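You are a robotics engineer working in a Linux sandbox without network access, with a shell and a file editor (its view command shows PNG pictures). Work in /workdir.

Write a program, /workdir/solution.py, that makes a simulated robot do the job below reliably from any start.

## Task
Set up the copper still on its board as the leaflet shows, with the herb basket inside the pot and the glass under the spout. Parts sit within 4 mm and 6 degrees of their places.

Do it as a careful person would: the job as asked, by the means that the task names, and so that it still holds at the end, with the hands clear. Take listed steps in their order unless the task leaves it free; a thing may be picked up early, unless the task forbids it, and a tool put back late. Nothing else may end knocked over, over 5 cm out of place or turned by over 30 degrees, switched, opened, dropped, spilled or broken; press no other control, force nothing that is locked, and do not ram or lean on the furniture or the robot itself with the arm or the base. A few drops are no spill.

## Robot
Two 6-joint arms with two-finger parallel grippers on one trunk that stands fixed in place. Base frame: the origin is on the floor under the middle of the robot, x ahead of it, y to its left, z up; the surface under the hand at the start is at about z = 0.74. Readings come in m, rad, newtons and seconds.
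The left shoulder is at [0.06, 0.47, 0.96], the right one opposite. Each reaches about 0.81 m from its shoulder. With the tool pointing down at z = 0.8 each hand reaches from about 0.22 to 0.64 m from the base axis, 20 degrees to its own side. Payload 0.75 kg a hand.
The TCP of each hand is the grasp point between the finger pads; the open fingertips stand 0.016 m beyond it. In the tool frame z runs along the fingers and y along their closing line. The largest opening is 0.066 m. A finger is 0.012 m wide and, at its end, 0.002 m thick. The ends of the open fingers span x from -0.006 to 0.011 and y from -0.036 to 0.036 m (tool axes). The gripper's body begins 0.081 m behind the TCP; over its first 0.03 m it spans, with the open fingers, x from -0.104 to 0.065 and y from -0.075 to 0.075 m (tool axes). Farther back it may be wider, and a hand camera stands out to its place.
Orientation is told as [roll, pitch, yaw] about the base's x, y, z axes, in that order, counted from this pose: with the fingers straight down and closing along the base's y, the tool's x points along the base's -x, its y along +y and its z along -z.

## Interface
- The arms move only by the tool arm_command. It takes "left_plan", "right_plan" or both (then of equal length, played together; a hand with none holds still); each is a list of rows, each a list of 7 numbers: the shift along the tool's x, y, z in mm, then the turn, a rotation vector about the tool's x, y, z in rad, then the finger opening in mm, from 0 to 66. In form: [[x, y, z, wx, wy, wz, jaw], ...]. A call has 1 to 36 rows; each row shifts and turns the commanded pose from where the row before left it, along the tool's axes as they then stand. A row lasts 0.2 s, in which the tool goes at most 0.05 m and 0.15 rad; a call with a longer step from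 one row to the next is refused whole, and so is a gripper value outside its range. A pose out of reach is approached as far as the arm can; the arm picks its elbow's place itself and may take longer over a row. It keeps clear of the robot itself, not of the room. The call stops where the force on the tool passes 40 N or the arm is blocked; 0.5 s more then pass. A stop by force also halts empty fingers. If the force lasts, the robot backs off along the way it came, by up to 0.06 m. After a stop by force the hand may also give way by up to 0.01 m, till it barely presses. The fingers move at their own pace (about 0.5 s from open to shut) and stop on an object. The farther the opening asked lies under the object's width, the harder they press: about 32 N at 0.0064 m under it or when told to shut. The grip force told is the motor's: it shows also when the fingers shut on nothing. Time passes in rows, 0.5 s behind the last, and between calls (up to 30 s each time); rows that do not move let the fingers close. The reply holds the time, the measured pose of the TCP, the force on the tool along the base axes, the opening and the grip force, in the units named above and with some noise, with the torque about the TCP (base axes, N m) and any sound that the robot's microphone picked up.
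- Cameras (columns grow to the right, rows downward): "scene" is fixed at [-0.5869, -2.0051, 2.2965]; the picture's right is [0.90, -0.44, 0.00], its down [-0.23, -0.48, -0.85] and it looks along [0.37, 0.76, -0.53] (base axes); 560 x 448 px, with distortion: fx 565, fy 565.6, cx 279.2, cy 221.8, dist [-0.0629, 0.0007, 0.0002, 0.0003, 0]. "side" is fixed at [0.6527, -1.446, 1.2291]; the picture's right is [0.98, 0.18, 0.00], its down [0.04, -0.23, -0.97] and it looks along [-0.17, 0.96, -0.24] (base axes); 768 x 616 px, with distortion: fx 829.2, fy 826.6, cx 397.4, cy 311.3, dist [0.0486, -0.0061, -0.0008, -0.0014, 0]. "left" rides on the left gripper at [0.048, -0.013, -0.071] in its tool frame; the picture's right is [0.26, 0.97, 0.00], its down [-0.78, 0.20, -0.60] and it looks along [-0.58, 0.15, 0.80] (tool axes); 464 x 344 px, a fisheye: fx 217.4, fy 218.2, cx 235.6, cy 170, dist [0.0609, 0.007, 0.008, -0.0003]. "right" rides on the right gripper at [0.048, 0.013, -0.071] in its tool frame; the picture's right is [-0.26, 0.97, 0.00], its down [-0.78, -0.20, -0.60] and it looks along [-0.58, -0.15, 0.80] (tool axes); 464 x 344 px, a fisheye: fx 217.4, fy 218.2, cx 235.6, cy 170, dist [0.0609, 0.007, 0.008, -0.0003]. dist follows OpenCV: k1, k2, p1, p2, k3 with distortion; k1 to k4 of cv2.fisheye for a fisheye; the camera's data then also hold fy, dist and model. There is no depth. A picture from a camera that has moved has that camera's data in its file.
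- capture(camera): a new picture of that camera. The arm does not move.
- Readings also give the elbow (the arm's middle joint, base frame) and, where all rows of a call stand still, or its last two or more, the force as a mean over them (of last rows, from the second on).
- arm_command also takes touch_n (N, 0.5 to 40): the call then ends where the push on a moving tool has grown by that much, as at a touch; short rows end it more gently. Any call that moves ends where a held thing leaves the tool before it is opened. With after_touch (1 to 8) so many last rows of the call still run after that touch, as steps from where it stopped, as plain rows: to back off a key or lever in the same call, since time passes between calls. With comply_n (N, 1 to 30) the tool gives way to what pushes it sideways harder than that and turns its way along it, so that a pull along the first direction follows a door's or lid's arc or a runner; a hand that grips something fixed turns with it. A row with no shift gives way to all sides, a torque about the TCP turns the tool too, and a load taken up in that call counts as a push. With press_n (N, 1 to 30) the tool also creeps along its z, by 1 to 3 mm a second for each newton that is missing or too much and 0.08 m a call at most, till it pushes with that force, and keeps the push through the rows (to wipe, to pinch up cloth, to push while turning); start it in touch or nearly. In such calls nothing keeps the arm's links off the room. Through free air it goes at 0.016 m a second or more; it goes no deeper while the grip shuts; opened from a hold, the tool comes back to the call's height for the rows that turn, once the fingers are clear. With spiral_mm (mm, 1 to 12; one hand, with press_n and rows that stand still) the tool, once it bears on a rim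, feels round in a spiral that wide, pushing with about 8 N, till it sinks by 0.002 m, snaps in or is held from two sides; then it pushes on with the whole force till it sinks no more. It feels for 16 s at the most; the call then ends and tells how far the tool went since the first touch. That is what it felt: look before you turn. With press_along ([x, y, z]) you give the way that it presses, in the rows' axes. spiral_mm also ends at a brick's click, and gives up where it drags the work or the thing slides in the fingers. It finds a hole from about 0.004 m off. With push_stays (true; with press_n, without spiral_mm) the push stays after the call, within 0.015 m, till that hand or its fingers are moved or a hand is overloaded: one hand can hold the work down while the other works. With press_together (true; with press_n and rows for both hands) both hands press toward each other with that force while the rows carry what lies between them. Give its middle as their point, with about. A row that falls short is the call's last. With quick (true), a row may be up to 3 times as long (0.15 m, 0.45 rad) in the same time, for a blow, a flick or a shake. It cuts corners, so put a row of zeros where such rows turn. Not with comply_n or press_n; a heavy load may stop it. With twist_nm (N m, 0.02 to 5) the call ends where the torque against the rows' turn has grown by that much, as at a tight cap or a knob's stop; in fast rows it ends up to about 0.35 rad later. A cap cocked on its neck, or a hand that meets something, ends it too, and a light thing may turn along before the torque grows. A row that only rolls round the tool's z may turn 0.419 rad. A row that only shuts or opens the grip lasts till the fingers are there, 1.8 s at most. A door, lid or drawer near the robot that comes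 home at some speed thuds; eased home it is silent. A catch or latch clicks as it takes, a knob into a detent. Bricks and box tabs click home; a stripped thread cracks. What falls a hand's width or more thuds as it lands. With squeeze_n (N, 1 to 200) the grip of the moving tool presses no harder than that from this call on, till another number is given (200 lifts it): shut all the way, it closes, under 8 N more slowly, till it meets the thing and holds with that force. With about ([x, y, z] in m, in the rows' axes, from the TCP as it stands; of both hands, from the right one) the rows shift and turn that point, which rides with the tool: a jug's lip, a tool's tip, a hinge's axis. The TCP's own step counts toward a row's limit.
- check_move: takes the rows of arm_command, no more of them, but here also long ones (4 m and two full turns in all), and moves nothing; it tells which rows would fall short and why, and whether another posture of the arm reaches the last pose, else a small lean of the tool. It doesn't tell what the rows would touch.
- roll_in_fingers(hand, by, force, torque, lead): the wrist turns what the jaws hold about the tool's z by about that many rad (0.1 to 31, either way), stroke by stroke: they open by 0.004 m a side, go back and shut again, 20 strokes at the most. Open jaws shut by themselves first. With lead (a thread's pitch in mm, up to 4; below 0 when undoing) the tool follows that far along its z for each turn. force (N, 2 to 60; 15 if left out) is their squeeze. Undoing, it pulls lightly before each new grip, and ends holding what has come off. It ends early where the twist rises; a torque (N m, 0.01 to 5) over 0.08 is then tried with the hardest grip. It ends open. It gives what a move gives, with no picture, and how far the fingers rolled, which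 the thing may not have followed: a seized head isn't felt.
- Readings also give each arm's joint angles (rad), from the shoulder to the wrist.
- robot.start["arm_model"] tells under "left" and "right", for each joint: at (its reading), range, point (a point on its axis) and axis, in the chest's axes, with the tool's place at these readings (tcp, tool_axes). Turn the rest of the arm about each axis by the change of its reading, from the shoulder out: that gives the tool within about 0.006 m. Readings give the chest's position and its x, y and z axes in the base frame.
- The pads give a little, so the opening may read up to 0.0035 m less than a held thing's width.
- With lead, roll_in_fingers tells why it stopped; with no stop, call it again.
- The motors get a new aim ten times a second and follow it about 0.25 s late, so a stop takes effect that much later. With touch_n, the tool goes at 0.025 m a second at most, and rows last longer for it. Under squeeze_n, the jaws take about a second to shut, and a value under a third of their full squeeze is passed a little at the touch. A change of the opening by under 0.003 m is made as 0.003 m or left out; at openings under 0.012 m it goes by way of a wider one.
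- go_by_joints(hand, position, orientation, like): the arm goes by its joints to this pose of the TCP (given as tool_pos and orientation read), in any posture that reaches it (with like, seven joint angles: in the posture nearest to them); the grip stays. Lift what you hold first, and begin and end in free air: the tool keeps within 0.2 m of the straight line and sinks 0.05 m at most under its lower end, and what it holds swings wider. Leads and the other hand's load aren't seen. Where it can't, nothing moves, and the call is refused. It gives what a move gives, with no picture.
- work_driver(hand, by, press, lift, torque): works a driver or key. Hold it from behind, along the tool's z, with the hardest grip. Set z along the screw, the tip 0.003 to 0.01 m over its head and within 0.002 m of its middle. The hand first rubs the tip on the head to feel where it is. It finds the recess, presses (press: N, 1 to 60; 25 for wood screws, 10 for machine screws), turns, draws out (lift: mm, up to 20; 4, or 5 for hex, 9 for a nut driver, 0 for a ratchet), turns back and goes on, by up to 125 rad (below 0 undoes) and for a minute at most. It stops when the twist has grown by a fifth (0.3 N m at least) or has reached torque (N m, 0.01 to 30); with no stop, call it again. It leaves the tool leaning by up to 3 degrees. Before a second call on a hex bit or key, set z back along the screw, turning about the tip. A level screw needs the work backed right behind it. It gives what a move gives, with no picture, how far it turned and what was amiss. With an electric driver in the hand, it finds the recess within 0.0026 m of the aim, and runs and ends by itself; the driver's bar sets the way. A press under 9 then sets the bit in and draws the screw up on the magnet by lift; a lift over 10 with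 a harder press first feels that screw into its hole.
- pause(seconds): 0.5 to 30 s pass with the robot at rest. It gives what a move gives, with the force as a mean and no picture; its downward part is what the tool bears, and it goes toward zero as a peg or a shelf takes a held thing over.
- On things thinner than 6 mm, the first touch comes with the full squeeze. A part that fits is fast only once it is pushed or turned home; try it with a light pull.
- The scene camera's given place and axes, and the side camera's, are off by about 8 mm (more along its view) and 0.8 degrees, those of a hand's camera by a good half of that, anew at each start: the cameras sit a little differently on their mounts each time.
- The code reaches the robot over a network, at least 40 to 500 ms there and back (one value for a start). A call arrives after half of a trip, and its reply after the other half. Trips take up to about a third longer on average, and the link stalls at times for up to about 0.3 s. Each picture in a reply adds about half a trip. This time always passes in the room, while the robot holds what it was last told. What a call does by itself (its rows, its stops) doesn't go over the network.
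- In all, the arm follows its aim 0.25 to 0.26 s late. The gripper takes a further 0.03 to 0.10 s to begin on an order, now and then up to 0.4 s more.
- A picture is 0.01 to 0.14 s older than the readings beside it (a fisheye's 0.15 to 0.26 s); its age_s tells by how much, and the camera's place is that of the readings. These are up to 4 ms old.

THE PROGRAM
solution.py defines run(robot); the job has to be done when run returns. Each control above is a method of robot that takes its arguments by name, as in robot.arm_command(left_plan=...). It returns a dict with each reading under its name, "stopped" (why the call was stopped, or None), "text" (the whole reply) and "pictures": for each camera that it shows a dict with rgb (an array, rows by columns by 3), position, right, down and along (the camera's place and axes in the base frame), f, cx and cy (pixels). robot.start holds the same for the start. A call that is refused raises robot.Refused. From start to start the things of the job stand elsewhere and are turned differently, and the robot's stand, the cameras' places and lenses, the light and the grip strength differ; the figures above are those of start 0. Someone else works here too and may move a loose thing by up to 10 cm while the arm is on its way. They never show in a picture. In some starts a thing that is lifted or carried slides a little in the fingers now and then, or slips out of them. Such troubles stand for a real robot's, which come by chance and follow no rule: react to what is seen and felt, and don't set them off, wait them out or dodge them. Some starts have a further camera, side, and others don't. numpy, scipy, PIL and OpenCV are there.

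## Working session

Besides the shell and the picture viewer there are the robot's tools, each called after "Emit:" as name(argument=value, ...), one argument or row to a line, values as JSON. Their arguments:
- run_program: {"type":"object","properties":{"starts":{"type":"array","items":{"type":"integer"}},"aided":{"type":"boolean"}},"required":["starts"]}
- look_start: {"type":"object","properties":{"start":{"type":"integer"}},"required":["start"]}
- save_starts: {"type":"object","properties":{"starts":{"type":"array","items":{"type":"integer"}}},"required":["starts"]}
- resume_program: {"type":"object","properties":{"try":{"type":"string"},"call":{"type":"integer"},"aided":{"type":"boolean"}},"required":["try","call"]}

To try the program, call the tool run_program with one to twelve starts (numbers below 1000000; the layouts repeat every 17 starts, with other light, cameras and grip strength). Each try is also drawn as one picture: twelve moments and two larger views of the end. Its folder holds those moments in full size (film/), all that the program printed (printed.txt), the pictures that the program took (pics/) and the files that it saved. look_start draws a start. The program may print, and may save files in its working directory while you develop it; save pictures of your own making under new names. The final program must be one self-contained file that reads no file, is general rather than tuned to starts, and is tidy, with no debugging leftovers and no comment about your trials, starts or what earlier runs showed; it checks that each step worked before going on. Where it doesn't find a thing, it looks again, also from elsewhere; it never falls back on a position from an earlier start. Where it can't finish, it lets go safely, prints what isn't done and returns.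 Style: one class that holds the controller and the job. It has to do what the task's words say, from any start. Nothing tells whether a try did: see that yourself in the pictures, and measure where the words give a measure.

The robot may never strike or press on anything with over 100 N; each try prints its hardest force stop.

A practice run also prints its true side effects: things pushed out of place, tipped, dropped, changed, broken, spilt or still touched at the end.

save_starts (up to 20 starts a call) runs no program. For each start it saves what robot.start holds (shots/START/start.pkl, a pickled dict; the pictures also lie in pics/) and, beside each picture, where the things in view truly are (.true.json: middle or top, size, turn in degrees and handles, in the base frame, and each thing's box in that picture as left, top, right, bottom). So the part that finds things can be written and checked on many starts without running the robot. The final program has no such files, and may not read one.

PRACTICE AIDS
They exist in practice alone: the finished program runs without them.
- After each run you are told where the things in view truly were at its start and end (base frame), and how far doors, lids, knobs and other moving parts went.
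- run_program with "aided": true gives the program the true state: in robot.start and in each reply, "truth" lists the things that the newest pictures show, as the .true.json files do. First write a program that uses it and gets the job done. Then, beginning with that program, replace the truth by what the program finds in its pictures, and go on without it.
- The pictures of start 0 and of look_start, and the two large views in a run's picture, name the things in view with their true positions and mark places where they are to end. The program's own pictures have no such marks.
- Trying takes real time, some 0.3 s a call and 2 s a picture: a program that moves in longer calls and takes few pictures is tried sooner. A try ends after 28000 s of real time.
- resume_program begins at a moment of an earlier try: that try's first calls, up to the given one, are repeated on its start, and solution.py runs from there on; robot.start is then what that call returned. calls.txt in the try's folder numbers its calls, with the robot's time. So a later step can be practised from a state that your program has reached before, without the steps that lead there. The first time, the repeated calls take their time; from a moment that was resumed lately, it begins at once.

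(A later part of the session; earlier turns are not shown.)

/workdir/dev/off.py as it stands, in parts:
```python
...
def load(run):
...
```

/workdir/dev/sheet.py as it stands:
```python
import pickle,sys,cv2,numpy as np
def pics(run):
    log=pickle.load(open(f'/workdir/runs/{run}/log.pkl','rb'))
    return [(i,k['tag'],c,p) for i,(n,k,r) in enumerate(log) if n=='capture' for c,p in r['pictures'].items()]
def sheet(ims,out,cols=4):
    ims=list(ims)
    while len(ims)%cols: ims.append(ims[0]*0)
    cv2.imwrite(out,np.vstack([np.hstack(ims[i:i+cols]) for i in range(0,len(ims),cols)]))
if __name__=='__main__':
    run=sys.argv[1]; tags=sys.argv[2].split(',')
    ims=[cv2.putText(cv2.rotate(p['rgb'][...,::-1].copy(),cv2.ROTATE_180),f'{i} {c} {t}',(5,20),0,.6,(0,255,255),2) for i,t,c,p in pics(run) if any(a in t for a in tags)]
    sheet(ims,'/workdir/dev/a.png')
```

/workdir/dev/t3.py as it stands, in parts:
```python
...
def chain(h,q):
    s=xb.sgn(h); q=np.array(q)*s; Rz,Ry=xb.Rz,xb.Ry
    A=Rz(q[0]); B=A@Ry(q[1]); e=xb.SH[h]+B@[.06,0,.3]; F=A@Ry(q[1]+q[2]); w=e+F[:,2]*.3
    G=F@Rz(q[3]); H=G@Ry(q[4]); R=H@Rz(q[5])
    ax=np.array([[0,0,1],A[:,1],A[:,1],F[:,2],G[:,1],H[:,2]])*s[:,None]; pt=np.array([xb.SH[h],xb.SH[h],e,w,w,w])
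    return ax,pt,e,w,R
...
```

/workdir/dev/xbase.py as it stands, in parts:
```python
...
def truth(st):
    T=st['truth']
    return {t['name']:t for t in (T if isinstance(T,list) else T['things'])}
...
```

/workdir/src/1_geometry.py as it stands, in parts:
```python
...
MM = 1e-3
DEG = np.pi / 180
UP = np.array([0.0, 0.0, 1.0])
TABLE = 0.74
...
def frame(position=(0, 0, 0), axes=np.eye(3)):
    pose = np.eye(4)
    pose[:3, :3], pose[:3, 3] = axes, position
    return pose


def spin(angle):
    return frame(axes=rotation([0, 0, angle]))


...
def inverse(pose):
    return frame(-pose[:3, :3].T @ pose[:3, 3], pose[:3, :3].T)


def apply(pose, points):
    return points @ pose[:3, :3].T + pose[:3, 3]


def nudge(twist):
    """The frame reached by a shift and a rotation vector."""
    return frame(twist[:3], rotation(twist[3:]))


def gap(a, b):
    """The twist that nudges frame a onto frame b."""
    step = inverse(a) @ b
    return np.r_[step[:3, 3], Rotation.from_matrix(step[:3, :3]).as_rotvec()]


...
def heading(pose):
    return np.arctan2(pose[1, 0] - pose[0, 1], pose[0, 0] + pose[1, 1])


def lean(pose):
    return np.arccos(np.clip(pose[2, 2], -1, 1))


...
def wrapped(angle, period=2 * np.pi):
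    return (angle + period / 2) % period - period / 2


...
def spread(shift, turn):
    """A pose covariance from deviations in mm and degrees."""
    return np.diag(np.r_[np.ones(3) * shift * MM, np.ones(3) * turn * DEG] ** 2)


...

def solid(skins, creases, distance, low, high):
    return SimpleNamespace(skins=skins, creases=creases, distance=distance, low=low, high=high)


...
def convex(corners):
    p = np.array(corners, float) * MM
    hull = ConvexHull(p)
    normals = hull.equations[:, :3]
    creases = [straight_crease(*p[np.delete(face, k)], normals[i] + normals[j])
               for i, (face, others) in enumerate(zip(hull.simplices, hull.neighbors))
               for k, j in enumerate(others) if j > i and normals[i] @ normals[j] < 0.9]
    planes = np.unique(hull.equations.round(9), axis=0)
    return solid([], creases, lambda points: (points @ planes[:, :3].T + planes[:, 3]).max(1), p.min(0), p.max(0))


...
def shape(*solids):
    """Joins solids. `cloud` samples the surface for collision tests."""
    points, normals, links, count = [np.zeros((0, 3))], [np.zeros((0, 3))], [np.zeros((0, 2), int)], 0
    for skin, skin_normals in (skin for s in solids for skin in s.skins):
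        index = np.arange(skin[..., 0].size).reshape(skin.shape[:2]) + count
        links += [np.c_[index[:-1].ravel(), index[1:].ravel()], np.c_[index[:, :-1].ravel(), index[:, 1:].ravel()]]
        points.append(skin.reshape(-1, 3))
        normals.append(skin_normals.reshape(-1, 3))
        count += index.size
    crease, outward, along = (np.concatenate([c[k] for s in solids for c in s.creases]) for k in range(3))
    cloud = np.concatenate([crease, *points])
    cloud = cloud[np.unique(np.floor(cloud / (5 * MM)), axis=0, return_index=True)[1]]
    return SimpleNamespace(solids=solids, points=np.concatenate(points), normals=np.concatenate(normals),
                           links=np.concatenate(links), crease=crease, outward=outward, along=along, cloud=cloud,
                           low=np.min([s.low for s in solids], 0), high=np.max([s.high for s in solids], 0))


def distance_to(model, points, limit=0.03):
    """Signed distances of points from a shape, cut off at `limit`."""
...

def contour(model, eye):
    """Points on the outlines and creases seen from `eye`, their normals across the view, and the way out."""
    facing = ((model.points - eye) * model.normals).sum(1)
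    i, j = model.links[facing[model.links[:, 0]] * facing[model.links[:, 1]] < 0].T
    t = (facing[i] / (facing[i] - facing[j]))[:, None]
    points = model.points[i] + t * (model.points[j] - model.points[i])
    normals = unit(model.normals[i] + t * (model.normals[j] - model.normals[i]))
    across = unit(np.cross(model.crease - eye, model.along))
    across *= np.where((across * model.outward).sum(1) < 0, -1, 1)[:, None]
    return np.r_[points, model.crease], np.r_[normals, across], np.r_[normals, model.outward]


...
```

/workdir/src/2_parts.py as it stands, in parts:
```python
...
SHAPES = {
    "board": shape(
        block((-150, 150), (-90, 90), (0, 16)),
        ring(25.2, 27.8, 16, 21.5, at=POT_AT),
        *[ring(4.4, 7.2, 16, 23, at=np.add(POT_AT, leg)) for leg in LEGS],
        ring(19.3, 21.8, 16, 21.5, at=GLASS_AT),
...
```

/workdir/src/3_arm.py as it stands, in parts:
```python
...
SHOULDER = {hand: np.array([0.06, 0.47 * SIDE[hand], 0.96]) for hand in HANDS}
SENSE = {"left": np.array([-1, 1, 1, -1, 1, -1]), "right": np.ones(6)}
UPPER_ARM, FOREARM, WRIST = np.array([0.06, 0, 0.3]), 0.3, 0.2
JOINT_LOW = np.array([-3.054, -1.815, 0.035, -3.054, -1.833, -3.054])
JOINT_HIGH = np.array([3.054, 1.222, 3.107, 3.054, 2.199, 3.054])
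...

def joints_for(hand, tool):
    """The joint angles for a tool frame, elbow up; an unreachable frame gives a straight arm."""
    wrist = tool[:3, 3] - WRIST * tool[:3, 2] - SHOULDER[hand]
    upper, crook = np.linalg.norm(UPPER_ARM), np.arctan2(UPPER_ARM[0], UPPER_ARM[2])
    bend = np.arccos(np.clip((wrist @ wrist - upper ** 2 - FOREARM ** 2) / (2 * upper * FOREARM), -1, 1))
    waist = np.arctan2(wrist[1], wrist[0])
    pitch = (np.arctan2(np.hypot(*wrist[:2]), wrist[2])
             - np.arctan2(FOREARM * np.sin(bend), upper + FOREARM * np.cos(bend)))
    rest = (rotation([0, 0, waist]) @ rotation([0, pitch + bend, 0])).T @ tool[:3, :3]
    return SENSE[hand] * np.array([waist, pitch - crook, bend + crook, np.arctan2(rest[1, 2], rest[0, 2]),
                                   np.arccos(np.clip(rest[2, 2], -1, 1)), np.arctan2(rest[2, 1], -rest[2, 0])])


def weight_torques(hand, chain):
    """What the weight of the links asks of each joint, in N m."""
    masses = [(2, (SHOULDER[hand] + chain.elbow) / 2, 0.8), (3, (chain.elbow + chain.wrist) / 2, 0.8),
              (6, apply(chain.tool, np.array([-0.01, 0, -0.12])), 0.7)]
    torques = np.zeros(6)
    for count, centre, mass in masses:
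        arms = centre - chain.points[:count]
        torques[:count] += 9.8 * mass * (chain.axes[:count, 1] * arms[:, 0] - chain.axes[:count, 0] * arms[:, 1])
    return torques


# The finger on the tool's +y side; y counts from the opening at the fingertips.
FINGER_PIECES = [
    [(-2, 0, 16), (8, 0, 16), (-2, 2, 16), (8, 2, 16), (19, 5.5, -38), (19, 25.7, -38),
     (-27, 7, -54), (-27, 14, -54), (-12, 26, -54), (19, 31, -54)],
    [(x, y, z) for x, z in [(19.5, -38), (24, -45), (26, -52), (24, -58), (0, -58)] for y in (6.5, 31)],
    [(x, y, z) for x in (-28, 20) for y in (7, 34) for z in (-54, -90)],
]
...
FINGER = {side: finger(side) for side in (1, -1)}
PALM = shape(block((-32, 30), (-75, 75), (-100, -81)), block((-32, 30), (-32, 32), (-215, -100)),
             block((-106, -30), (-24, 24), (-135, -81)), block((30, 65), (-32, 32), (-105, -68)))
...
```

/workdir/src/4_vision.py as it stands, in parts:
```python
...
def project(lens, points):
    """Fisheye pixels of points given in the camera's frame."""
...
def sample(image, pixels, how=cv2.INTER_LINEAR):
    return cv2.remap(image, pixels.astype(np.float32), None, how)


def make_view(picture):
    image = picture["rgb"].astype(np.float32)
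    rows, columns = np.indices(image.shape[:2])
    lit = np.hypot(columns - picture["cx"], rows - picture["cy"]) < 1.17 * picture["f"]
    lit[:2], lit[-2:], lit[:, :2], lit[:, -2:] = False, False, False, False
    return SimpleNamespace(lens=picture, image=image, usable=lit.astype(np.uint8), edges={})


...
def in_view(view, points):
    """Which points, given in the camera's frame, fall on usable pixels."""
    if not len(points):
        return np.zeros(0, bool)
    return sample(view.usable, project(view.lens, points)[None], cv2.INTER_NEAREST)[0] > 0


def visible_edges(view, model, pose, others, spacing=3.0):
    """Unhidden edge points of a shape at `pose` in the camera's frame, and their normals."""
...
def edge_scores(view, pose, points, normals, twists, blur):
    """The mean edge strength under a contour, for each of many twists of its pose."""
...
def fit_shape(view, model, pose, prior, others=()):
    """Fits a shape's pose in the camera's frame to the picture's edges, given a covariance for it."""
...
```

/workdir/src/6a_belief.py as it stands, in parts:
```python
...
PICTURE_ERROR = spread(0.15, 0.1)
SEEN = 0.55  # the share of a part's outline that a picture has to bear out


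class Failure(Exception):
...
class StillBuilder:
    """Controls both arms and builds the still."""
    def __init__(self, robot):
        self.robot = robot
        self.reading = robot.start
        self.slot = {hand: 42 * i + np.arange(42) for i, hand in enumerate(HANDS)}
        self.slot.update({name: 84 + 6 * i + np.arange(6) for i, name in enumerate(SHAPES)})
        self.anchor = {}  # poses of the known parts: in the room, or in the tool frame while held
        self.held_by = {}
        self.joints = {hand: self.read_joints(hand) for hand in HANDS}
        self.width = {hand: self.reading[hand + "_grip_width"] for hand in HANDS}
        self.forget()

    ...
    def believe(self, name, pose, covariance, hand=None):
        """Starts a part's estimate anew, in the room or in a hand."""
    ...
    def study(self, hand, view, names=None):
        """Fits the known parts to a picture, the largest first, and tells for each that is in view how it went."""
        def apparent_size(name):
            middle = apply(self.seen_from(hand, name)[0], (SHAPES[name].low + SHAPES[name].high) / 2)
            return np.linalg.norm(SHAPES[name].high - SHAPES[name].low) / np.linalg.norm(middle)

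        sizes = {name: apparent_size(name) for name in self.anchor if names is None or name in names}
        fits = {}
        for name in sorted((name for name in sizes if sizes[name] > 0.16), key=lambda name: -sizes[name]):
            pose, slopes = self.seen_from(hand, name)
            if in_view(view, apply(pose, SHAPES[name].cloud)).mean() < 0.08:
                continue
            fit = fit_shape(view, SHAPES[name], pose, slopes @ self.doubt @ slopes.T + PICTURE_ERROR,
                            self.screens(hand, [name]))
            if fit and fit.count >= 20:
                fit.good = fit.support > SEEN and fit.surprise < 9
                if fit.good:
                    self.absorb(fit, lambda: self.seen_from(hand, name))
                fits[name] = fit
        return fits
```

```bash
cd /workdir; python - <<'E'
s=open('src/1_geometry.py').read()
s=s.replace('''def solid(skins, creases, distance, low, high):
    return SimpleNamespace(skins=skins, creases=creases, distance=distance, low=low, high=high)''','''def solid(skins, creases, distance, low, high, faces=()):
    return SimpleNamespace(skins=skins, creases=creases, distance=distance, low=low, high=high, faces=faces)''')
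s=s.replace('''    return solid([], creases, lambda points: (points @ planes[:, :3].T + planes[:, 3]).max(1), p.min(0), p.max(0))''','''    faces = []
    for a, b, c in p[hull.simplices]:
        u, v = np.meshgrid(*(np.linspace(0, 1, int(np.linalg.norm(e - a) / (6 * MM)) + 2) for e in (b, c)))
        faces.append(a + np.outer(u[u + v <= 1], b - a) + np.outer(v[u + v <= 1], c - a))
    return solid([], creases, lambda points: (points @ planes[:, :3].T + planes[:, 3]).max(1),
                 p.min(0), p.max(0), faces)''')
s=s.replace('''    cloud = np.concatenate([crease, *points])
''','''    cloud = np.concatenate([crease, *points, *(face for s in solids for face in s.faces)])
''')
s=s.replace('''def contour(model, eye):''','''def distance_table(model, cell, limit=0.03):
    """A faster form of distance_to for a shape that is asked often."""
    low = model.low - limit
    size = np.ceil((model.high + limit - low) / cell).astype(int) + 1
    table = distance_to(model, np.indices(size).reshape(3, -1).T * cell + low, limit).reshape(size)
    return lambda points: table[tuple(np.clip(((points - low) / cell + 0.5).astype(int), 0, size - 1).T)]


def contour(model, eye):''')
open('src/1_geometry.py','w').write(s)

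s=open('src/3_arm.py').read()
a=s.index('def joints_for'); b=s.index('def weight_torques')
s=s[:a]+'''def joints_for(hand, tools):
    """The joint angles for tool frames, elbow up; an unreachable frame gives a straight arm."""
    wrist = tools[..., :3, 3] - WRIST * tools[..., :3, 2] - SHOULDER[hand]
    x, y, z = np.moveaxis(wrist, -1, 0)
    upper = np.linalg.norm(UPPER_ARM)
    bend = np.arccos(np.clip((x * x + y * y + z * z - upper ** 2 - FOREARM ** 2) / (2 * upper * FOREARM), -1, 1))
    waist = np.arctan2(y, x)
    pitch = np.arctan2(np.hypot(x, y), z) - np.arctan2(FOREARM * np.sin(bend), upper + FOREARM * np.cos(bend))
    cw, sw, cp, sp = np.cos(waist), np.sin(waist), np.cos(pitch + bend), np.sin(pitch + bend)
    forearm = np.stack([np.stack(row, -1) for row in
                        [(cw * cp, sw * cp, -sp), (-sw, cw, 0 * cw), (cw * sp, sw * sp, cp)]], -2)
    rest = forearm @ tools[..., :3, :3]
    return SENSE[hand] * np.stack([
        waist, pitch - CROOK, bend + CROOK, np.arctan2(rest[..., 1, 2], rest[..., 0, 2]),
        np.arccos(np.clip(rest[..., 2, 2], -1, 1)), np.arctan2(rest[..., 2, 1], -rest[..., 2, 0])], -1)


def strain(joints, spare=0.0):
    """How awkward postures are: infinite at the limits, and near a straight elbow or wrist."""
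    bend, wrist = joints[..., 2] - CROOK, joints[..., 4]
    room = np.minimum(joints - JOINT_LOW, JOINT_HIGH - joints).min(-1)
    cost = (6 * np.maximum(1.0 - bend, 0) ** 2 + 8 * np.maximum(0.55 - wrist, 0) ** 2
            + 4 * np.maximum(0.5 - room, 0) ** 2 + 0.03 * np.abs(joints[..., 3]) + 0.02 * np.abs(joints[..., 5]))
    return np.where((bend > 0.36 + spare) & (wrist > 0.2 + spare) & (room > 0.04 + spare), cost, np.inf)


'''+s[b:]
s=s.replace('JOINT_LOW =','CROOK = np.arctan2(UPPER_ARM[0], UPPER_ARM[2])\nJOINT_LOW =')
a=s.index('def weight_torques'); b=s.index('# The finger on the tool')
s=s[:a]+'''def torques_of(chain, centre, mass):
    arms = centre - chain.points
    return 9.8 * mass * (chain.axes[:, 1] * arms[:, 0] - chain.axes[:, 0] * arms[:, 1])


def weight_torques(hand, chain):
    """What the weight of the links asks of each joint, in N m."""
    return (torques_of(chain, (SHOULDER[hand] + chain.elbow) / 2, 0.8) * (np.arange(6) < 2)
            + torques_of(chain, (chain.elbow + chain.wrist) / 2, 0.8) * (np.arange(6) < 3)
            + torques_of(chain, apply(chain.tool, np.array([-0.01, 0, -0.12])), 0.7))


'''+s[b:]
s+='''

FINGER_DISTANCE = distance_table(FINGER[1], 1.5 * MM)
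PALM_DISTANCE = distance_table(PALM, 3 * MM)


def hand_room(tool, width, points):
    """The least distance of points from a hand."""
    local = apply(inverse(tool), points)
    local = local[((local > PALM.low - 0.03) & (local < [0.095, 0.105, 0.045])).all(1)]
    if not len(local):
        return 0.03
    beside = np.c_[local[:, 0], np.abs(local[:, 1]) - width / 2, local[:, 2]]
    return min(PALM_DISTANCE(local).min(), FINGER_DISTANCE(beside).min())


def hand_corners(tool, width):
    fingers = [(x, side * (y + width / 2 / MM), z) for piece in FINGER_PIECES for x, y, z in piece for side in (1, -1)]
    boxes = [(x, y, z) for s in PALM.solids for x in (s.low[0], s.high[0]) for y in (s.low[1], s.high[1])
             for z in (s.low[2], s.high[2])]
    return apply(tool, np.r_[np.array(fingers) * MM, boxes])
'''
open('src/3_arm.py','w').write(s)
E
cat >> src/4_vision.py <<'E'


# Colours against the table's: log(red / green), log(green / blue), log(brightness), and their deviations.
COLOURS = {
    "dark wood": [(0.27, 0.19, -0.5), (0.08, 0.1, 0.3)],
    "pale wood": [(0.16, 0.27, 0.0), (0.06, 0.08, 0.25)],
    "copper": [(0.52, 0.42, -0.55), (0.17, 0.15, 0.6)],
    "brass": [(0.18, 0.65, -0.42), (0.09, 0.22, 0.5)],
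    "iron": [(0.02, 0.0, -1.0), (0.08, 0.08, 0.35)],
    "green": [(-0.27, 0.09, -0.33), (0.13, 0.1, 0.3)],
    "white": [(-0.05, -0.08, 0.38), (0.07, 0.08, 0.15)],
}
CELL = 4 * MM


def colour_features(view):
    """The picture's colours against those of the bare table, or None if it shows too little table."""
    smooth = np.log(cv2.GaussianBlur(view.image, None, 0.8) + 8)
    table = np.mgrid[0.28:0.72:0.01, -0.6:0.6:0.01, TABLE:1:1].reshape(3, -1).T
    table = apply(inverse(view.camera), table)
    table = table[in_view(view, table)]
    if len(table) < 100:
        return None
    colours = sample(smooth, project(view.lens, table)[None])[0]
    tint = np.ptp(colours, axis=1)
    red, green, blue = np.moveaxis(smooth - np.median(colours[tint < np.percentile(tint, 60)], 0), -1, 0)
    return np.dstack([red - green, green - blue, (red + green + blue) / 3])


def colour_volumes(views, colours, low, high):
    """For each colour, how much the views show it along their rays through each cell over the table."""
    size = np.ceil((high - low) / CELL).astype(int)
    cells = (np.indices(size).reshape(3, -1).T * CELL + low).astype(np.float32)
    sums = {colour: np.zeros(size, np.float32) for colour in colours}
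    weights = np.full(size, 0.1, np.float32)
    for view in views:
        features = colour_features(view)
        if features is None:
            continue
        local = apply(inverse(view.camera).astype(np.float32), cells).reshape(size[0], -1, 3)
        pixels = project(view.lens, local)
        weight = (sample(view.usable, pixels, cv2.INTER_NEAREST) / (0.4 + 8 * (local ** 2).sum(-1))).reshape(size)
        weights += weight
        for colour in colours:
            mean, deviation = np.float32(COLOURS[colour])
            likeness = np.exp(-0.25 * (((features - mean) / deviation) ** 4).sum(-1) ** 0.7).astype(np.float32)
            sums[colour] += weight * sample(likeness, pixels).reshape(size)
    return {colour: total / weights for colour, total in sums.items()}


def likely_places(model, stances, volume, low, count):
    """The poses at which a shape is best filled by a colour and not surrounded by it."""
    random = np.random.default_rng(0)
    around = random.uniform(model.low - 0.014, model.high + 0.014, (3000, 3))
    around = around[np.abs(distance_to(model, around) - 0.011) < 0.003][:150]
    inside = random.uniform(model.low, model.high, (40000, 3))
    inside = inside[distance_to(model, inside) < 0][:150]
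    pad = int(np.linalg.norm(np.maximum(model.high, -model.low)) / CELL) + 6
    layers = np.ascontiguousarray(np.pad(volume, [(pad, pad), (pad, pad), (0, 0)]).transpose(2, 0, 1))
    rows, columns, levels = volume.shape
    scores = np.zeros((len(stances), rows, columns), np.float32)
    for score, stance in zip(scores, stances):
        for points, sign in ((inside, 1), (around, -1)):
            cells = np.round((apply(stance, points) - UP * low[2]) / CELL).astype(int)
            cells = cells[(cells[:, 2] >= 0) & (cells[:, 2] < levels)]
            for i, j, k in cells:
                score += sign / len(cells) * layers[k, pad + i:pad + i + rows, pad + j:pad + j + columns]
    places = []
    while len(places) < count and scores.max() > 0.03:
        best, i, j = np.unravel_index(scores.argmax(), scores.shape)
        places.append((scores[best, i, j], frame([low[0] + i * CELL, low[1] + j * CELL, 0]) @ stances[best]))
        alike = [np.linalg.norm(gap(stances[best], stance)[3:]) < 0.4 for stance in stances]
        scores[alike, max(i - 5, 0):i + 6, max(j - 5, 0):j + 6] = 0
    return places
E
cat >> src/2_parts.py <<'E'

COLOUR_OF = {"board": "dark wood", "rest": "pale wood", "pot": "copper", "cooler": "copper", "head": "copper",
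             "pipe": "copper", "trivet": "iron", "basket": "brass", "burner": "brass", "glass": "green",
             "holder": "pale wood", "thermometer": "white"}
# After what turn about its upright a part looks the same again; the others are round.
PERIOD = {"board": 2 * np.pi, "rest": 2 * np.pi, "pipe": 2 * np.pi, "cooler": 2 * np.pi, "trivet": 2 * np.pi / 3}
PIPE_ON_REST = 12 * MM


def turns_of(name, step):
    period = PERIOD.get(name, 2 * np.pi)
    return np.arange(0, period - 1e-6, step)
E
cat > src/6b_find.py <<'E'

    # ------------------------------------------------------------ finding things

    def rate_place(self, name, pose, views, slack):
        """Fits a part near a pose in the views that show it best. Gives their support and the fitted pose."""
        model, shown = SHAPES[name], []
        for view in views:
            local = inverse(view.camera) @ pose
            share = in_view(view, apply(local, model.cloud[::5])).mean()
            if share > 0.35:
                shown.append((share ** 2 / np.linalg.norm(local[:3, 3]), len(shown), view))
        views = [view for _, _, view in sorted(shown, reverse=True)[:6]]
        screens = [[(SHAPES[other], inverse(view.camera) @ self.pose(other), 2 * MM)
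                    for other in self.anchor if other != name] for view in views]
        fits = []
        for view, others in zip(views, screens):
            prior = self.resting_doubt(name, pose, slack, 1.2 * slack) + spread(0.35 * slack, 0.06 * slack)
            fit = fit_shape(view, model, inverse(view.camera) @ pose, prior, others)
            if fit and fit.count >= 25:
                fits.append((fit.support, view.camera @ fit.pose))
            if len(fits) == 3 or len(fits) == 2 and max(fits[0][0], fits[1][0]) < 0.4:
                break
        if not fits:
            return 0, pose
        found = np.median([gap(pose, fitted) for _, fitted in fits], 0)
        scatter = np.mean([np.linalg.norm(gap(pose, fitted)[:3] - found[:3]) for _, fitted in fits])
        fitted = pose @ nudge(found)
        pose = frame([*fitted[:2, 3], pose[2, 3]]) @ spin(heading(fitted @ inverse(pose))) @ frame(axes=pose[:3, :3])
        support = np.mean([support for support, _ in fits])
        return support - 25 * max(scatter - 2 * MM, 0) - 0.04 * (3 - len(fits)), pose

    def best_turn(self, name, pose, views):
        """Turns a nearly round part so that its legs or its spout lie on edges. Also tells how clearly."""
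        angles = turns_of(name, 5 * DEG)
        scores = np.zeros(len(angles))
        thin = shape(*SHAPES[name].solids[1:] if name == "trivet" else SHAPES[name].solids[2:])
        for view in views:
            local = inverse(view.camera) @ pose
            if np.linalg.norm(local[:3, 3]) > 0.5 or in_view(view, apply(local, SHAPES[name].cloud[::5])).mean() < 0.5:
                continue
            others = [(SHAPES[other], inverse(view.camera) @ self.pose(other), MM)
                      for other in self.anchor if other != name]
            fit = fit_shape(view, shape(SHAPES[name].solids[0]), local, spread([3, 3, 2], [0.5, 0.5, 0.01]), others)
            if not fit or fit.support < 0.45:
                continue
            for i, angle in enumerate(angles):
                turned_pose = fit.pose @ spin(angle)
                points, normals = visible_edges(view, thin, turned_pose,
                                                others + [(shape(SHAPES[name].solids[0]), fit.pose, MM)], 2.0)
                if len(points):
                    strength = edge_scores(view, turned_pose, points, normals, np.zeros((1, 6)), 1.3)[0]
                    scores[i] += len(points) * (strength - 0.3)
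        best = scores.argmax()
        rival = scores[np.abs(wrapped(angles - angles[best], PERIOD[name])) > 25 * DEG].max()
        return pose @ spin(angles[best]), scores[best] - max(rival, 0)

    def resting_doubt(self, name, pose, shift, turn):
        """The covariance of a part that lies on the table, given deviations in mm and degrees along the table."""
        loose = 1.5 if name == "pipe" or lean(pose) > 0.2 else 0.1
        turn = turn if name in PERIOD or lean(pose) > 0.2 else 0.01
        back = block_diag(pose[:3, :3].T, pose[:3, :3].T)
        return back @ spread([shift, shift, loose], [loose, loose, turn]) @ back.T

    def search(self, names, views, centre=None, slack=4.0):
        """Looks for parts in views whose cameras are known, all over the table or round a centre."""
        low, high = np.array([0.2, -0.68, TABLE + 2 * MM]), np.array([0.86, 0.68, TABLE + 0.15])
        if centre is not None:
            low[:2], high[:2] = centre[:2] - 0.24, centre[:2] + 0.24
        volumes = colour_volumes(views, {COLOUR_OF[name] for name in names}, low, high)
        for name in names:
            foot = frame(UP * (TABLE + (PIPE_ON_REST if name == "pipe" else 0)))
            angles = turns_of(name, 6 * DEG) if name in ("board", "rest", "pipe") else [0]
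            best, found = 0, None
            for score, pose in likely_places(SHAPES[name], [foot @ spin(a) for a in angles], volumes[COLOUR_OF[name]],
                                             low, 16 if name == "thermometer" else 6):
                if self.overlaps(name, pose):
                    continue
                support, pose = self.rate_place(name, pose, views, slack)
                if support > SEEN_BY.get(name, SEEN) - 0.05 and support + 0.3 * score > best:
                    best, found = support + 0.3 * score, pose
            if found is not None:
                if name in ("trivet", "cooler"):
                    found, self.clarity[name] = self.best_turn(name, found, views)
                self.believe(name, found, self.resting_doubt(name, found, 4, 4))

    def overlaps(self, name, pose):
        """Whether a part at this pose would stand inside another."""
        cloud = apply(pose, SHAPES[name].cloud[::3])
        return any((distance_to(SHAPES[other], apply(inverse(self.pose(other)), cloud), MM) < -2 * MM).mean() > 0.12
                   for other in self.anchor if other != name)
E
python - <<'E'
s=open('/workdir/src/6a_belief.py').read()
s=s.replace('''SEEN = 0.55  # the share of a part's outline that a picture has to bear out
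''','''SEEN = 0.55  # the share of a part's outline that a picture has to bear out
SEEN_BY = {"thermometer": 0.45}
''').replace("fit.good = fit.support > SEEN and","fit.good = fit.support > SEEN_BY.get(name, SEEN) and").replace("        self.held_by = {}\n","        self.held_by = {}\n        self.clarity = {}\n")
open('/workdir/src/6a_belief.py','w').write(s)
E
cat > dev/lib.py <<'E'
import glob,pickle,sys,time
sys.path.insert(0,'/workdir/dev')
_src=''.join(open(_f).read() for _f in sorted(glob.glob('/workdir/src/*.py'))); open('/workdir/dev/_all.py','w').write(_src)
exec(compile(_src,'/workdir/dev/_all.py','exec'))
from sheet import sheet
np.set_printoptions(precision=2,suppress=True,linewidth=190)
NS=SimpleNamespace
exec(open('/workdir/dev/truth.py').read())
def overlay(view,items,s=2,label='',mask=False,gamma=1):
    im=((view.image[...,::-1]/255)**gamma*255).astype(np.uint8)
    if mask: im[view.usable==0,2]=np.maximum(im[view.usable==0,2],170)
    im=cv2.resize(im,None,fx=s,fy=s,interpolation=cv2.INTER_CUBIC)
    for X,c in items:
        for u in project(view.lens,X): cv2.circle(im,tuple(np.round(((u+.5)*s-.5)*16).astype(int)),12,c,-1,shift=4)
    return cv2.putText(cv2.rotate(im,cv2.ROTATE_180),label,(5,20),0,.55,(0,255,255),2)
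def layout(s):
    import json; out={}
    for f in glob.glob(f'/workdir/shots/{s}/pics/*.true.json'):
        j=json.load(open(f)); out.update(true_poses(j if isinstance(j,list) else j['things']))
    return out
E
cat > dev/truth.py <<'E'
NAMES={'still board':'board','spirit burner':'burner','still trivet':'trivet','copper still pot':'pot','herb basket':'basket','onion shaped still head':'head','little green glass':'glass','worm cooler':'cooler','swan neck pipe':'pipe','dial thermometer':'thermometer','thermometer holder':'holder','pipe rest':'rest'}
def true_poses(things):
    out={}
    for t in things:
        n=NAMES.get(t['name'])
        if n is None: continue
        c=t.get('centre') or t['middle']
        T=frame([*c[:2],c[2]-t['size'][2]/2])@spin(np.radians(t['yaw']))
        out[n]=T@frame({'cooler':[0,.018,0],'pipe':[-.0755,0,0]}.get(n,[0,0,0]))
    return out
E
head -c 500 shots/1/pics/000_scene.true.json; cat > dev/d1.py <<'E'
from lib import *
for run in ('005_start3','005_start12'):
    L=pickle.load(open(f'dev/tour_{run}.pkl','rb')); V=[]
    for o in L:
        if o.cam[2,3]>.97: v=make_view(o.v.lens); v.usable=o.v.usable; v.camera=o.cam; V.append(v)
    V=V[::2]; B=StillBuilder(NS(start=pickle.load(open('shots/3/start.pkl','rb')))); t=time.time(); B.search(list(COLOUR_OF),V); print(len(V),time.time()-t,B.clarity)
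    T=true_poses(pickle.load(open(f'runs/{run}/log.pkl','rb'))[0][2]['truth'])
    for n in COLOUR_OF: print(n,(gap(T[n],B.pose(n))*[1e3,1e3,1e3,57,57,57])[[0,1,5]] if n in B.anchor and n in T else None,end='; ')
E
python dev/d1.py
```

```text
{"time_s": 0.0, "things": [{"name": "still board", "centre": [0.455, -0.055, 0.798], "size": [0.3, 0.18, 0.116], "yaw": 29.0, "tilt": 0, "foot_top_z": [0.74, 0.856], "box": [247, 224, 342, 271]}, {"name": "spirit burner", "centre": [0.342, 0.153, 0.761], "size": [0.048, 0.048, 0.042], "yaw": 18.0, "tilt": 0, "foot_top_z": [0.74, 0.782], "box": [264, 234, 276, 246]}, {"name": "still trivet", "centre": [0.346, 0.271, 0.773], "size": [0.1, 0.1, 0.066], "yaw": 90.0, "tilt": 0, "foot_top_z": [0.74, 0Traceback (most recent call last):
  File "/workdir/dev/d1.py", line 6, in <module>
    V=V[::2]; B=StillBuilder(NS(start=pickle.load(open('shots/3/start.pkl','rb')))); t=time.time(); B.search(list(COLOUR_OF),V); print(len(V),time.time()-t,B.clarity)
                                                                                                    ~~~~~~~~^^^^^^^^^^^^^^^^^^^
  File "/workdir/dev/_all.py", line 967, in search
    found, self.clarity[name] = self.best_turn(name, found, views)
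                                ~~~~~~~~~~~~~~^^^^^^^^^^^^^^^^^^^^
  File "/workdir/dev/_all.py", line 920, in best_turn
    thin = shape(*SHAPES[name].solids[1:] if name == "trivet" else SHAPES[name].solids[2:])
  File "/workdir/dev/_all.py", line 217, in shape
    crease, outward, along = (np.concatenate([c[k] for s in solids for c in s.creases]) for k in range(3))
    ^^^^^^^^^^^^^^^^^^^^^^
  File "/workdir/dev/_all.py", line 217, in <genexpr>
    crease, outward, along = (np.concatenate([c[k] for s in solids for c in s.creases]) for k in range(3))
                              ~~~~~~~~~~~~~~^^^^^^^^^^^^^^^^^^^^^^^^^^^^^^^^^^^^^^^^^^^
ValueError: need at least one array to concatenate
```

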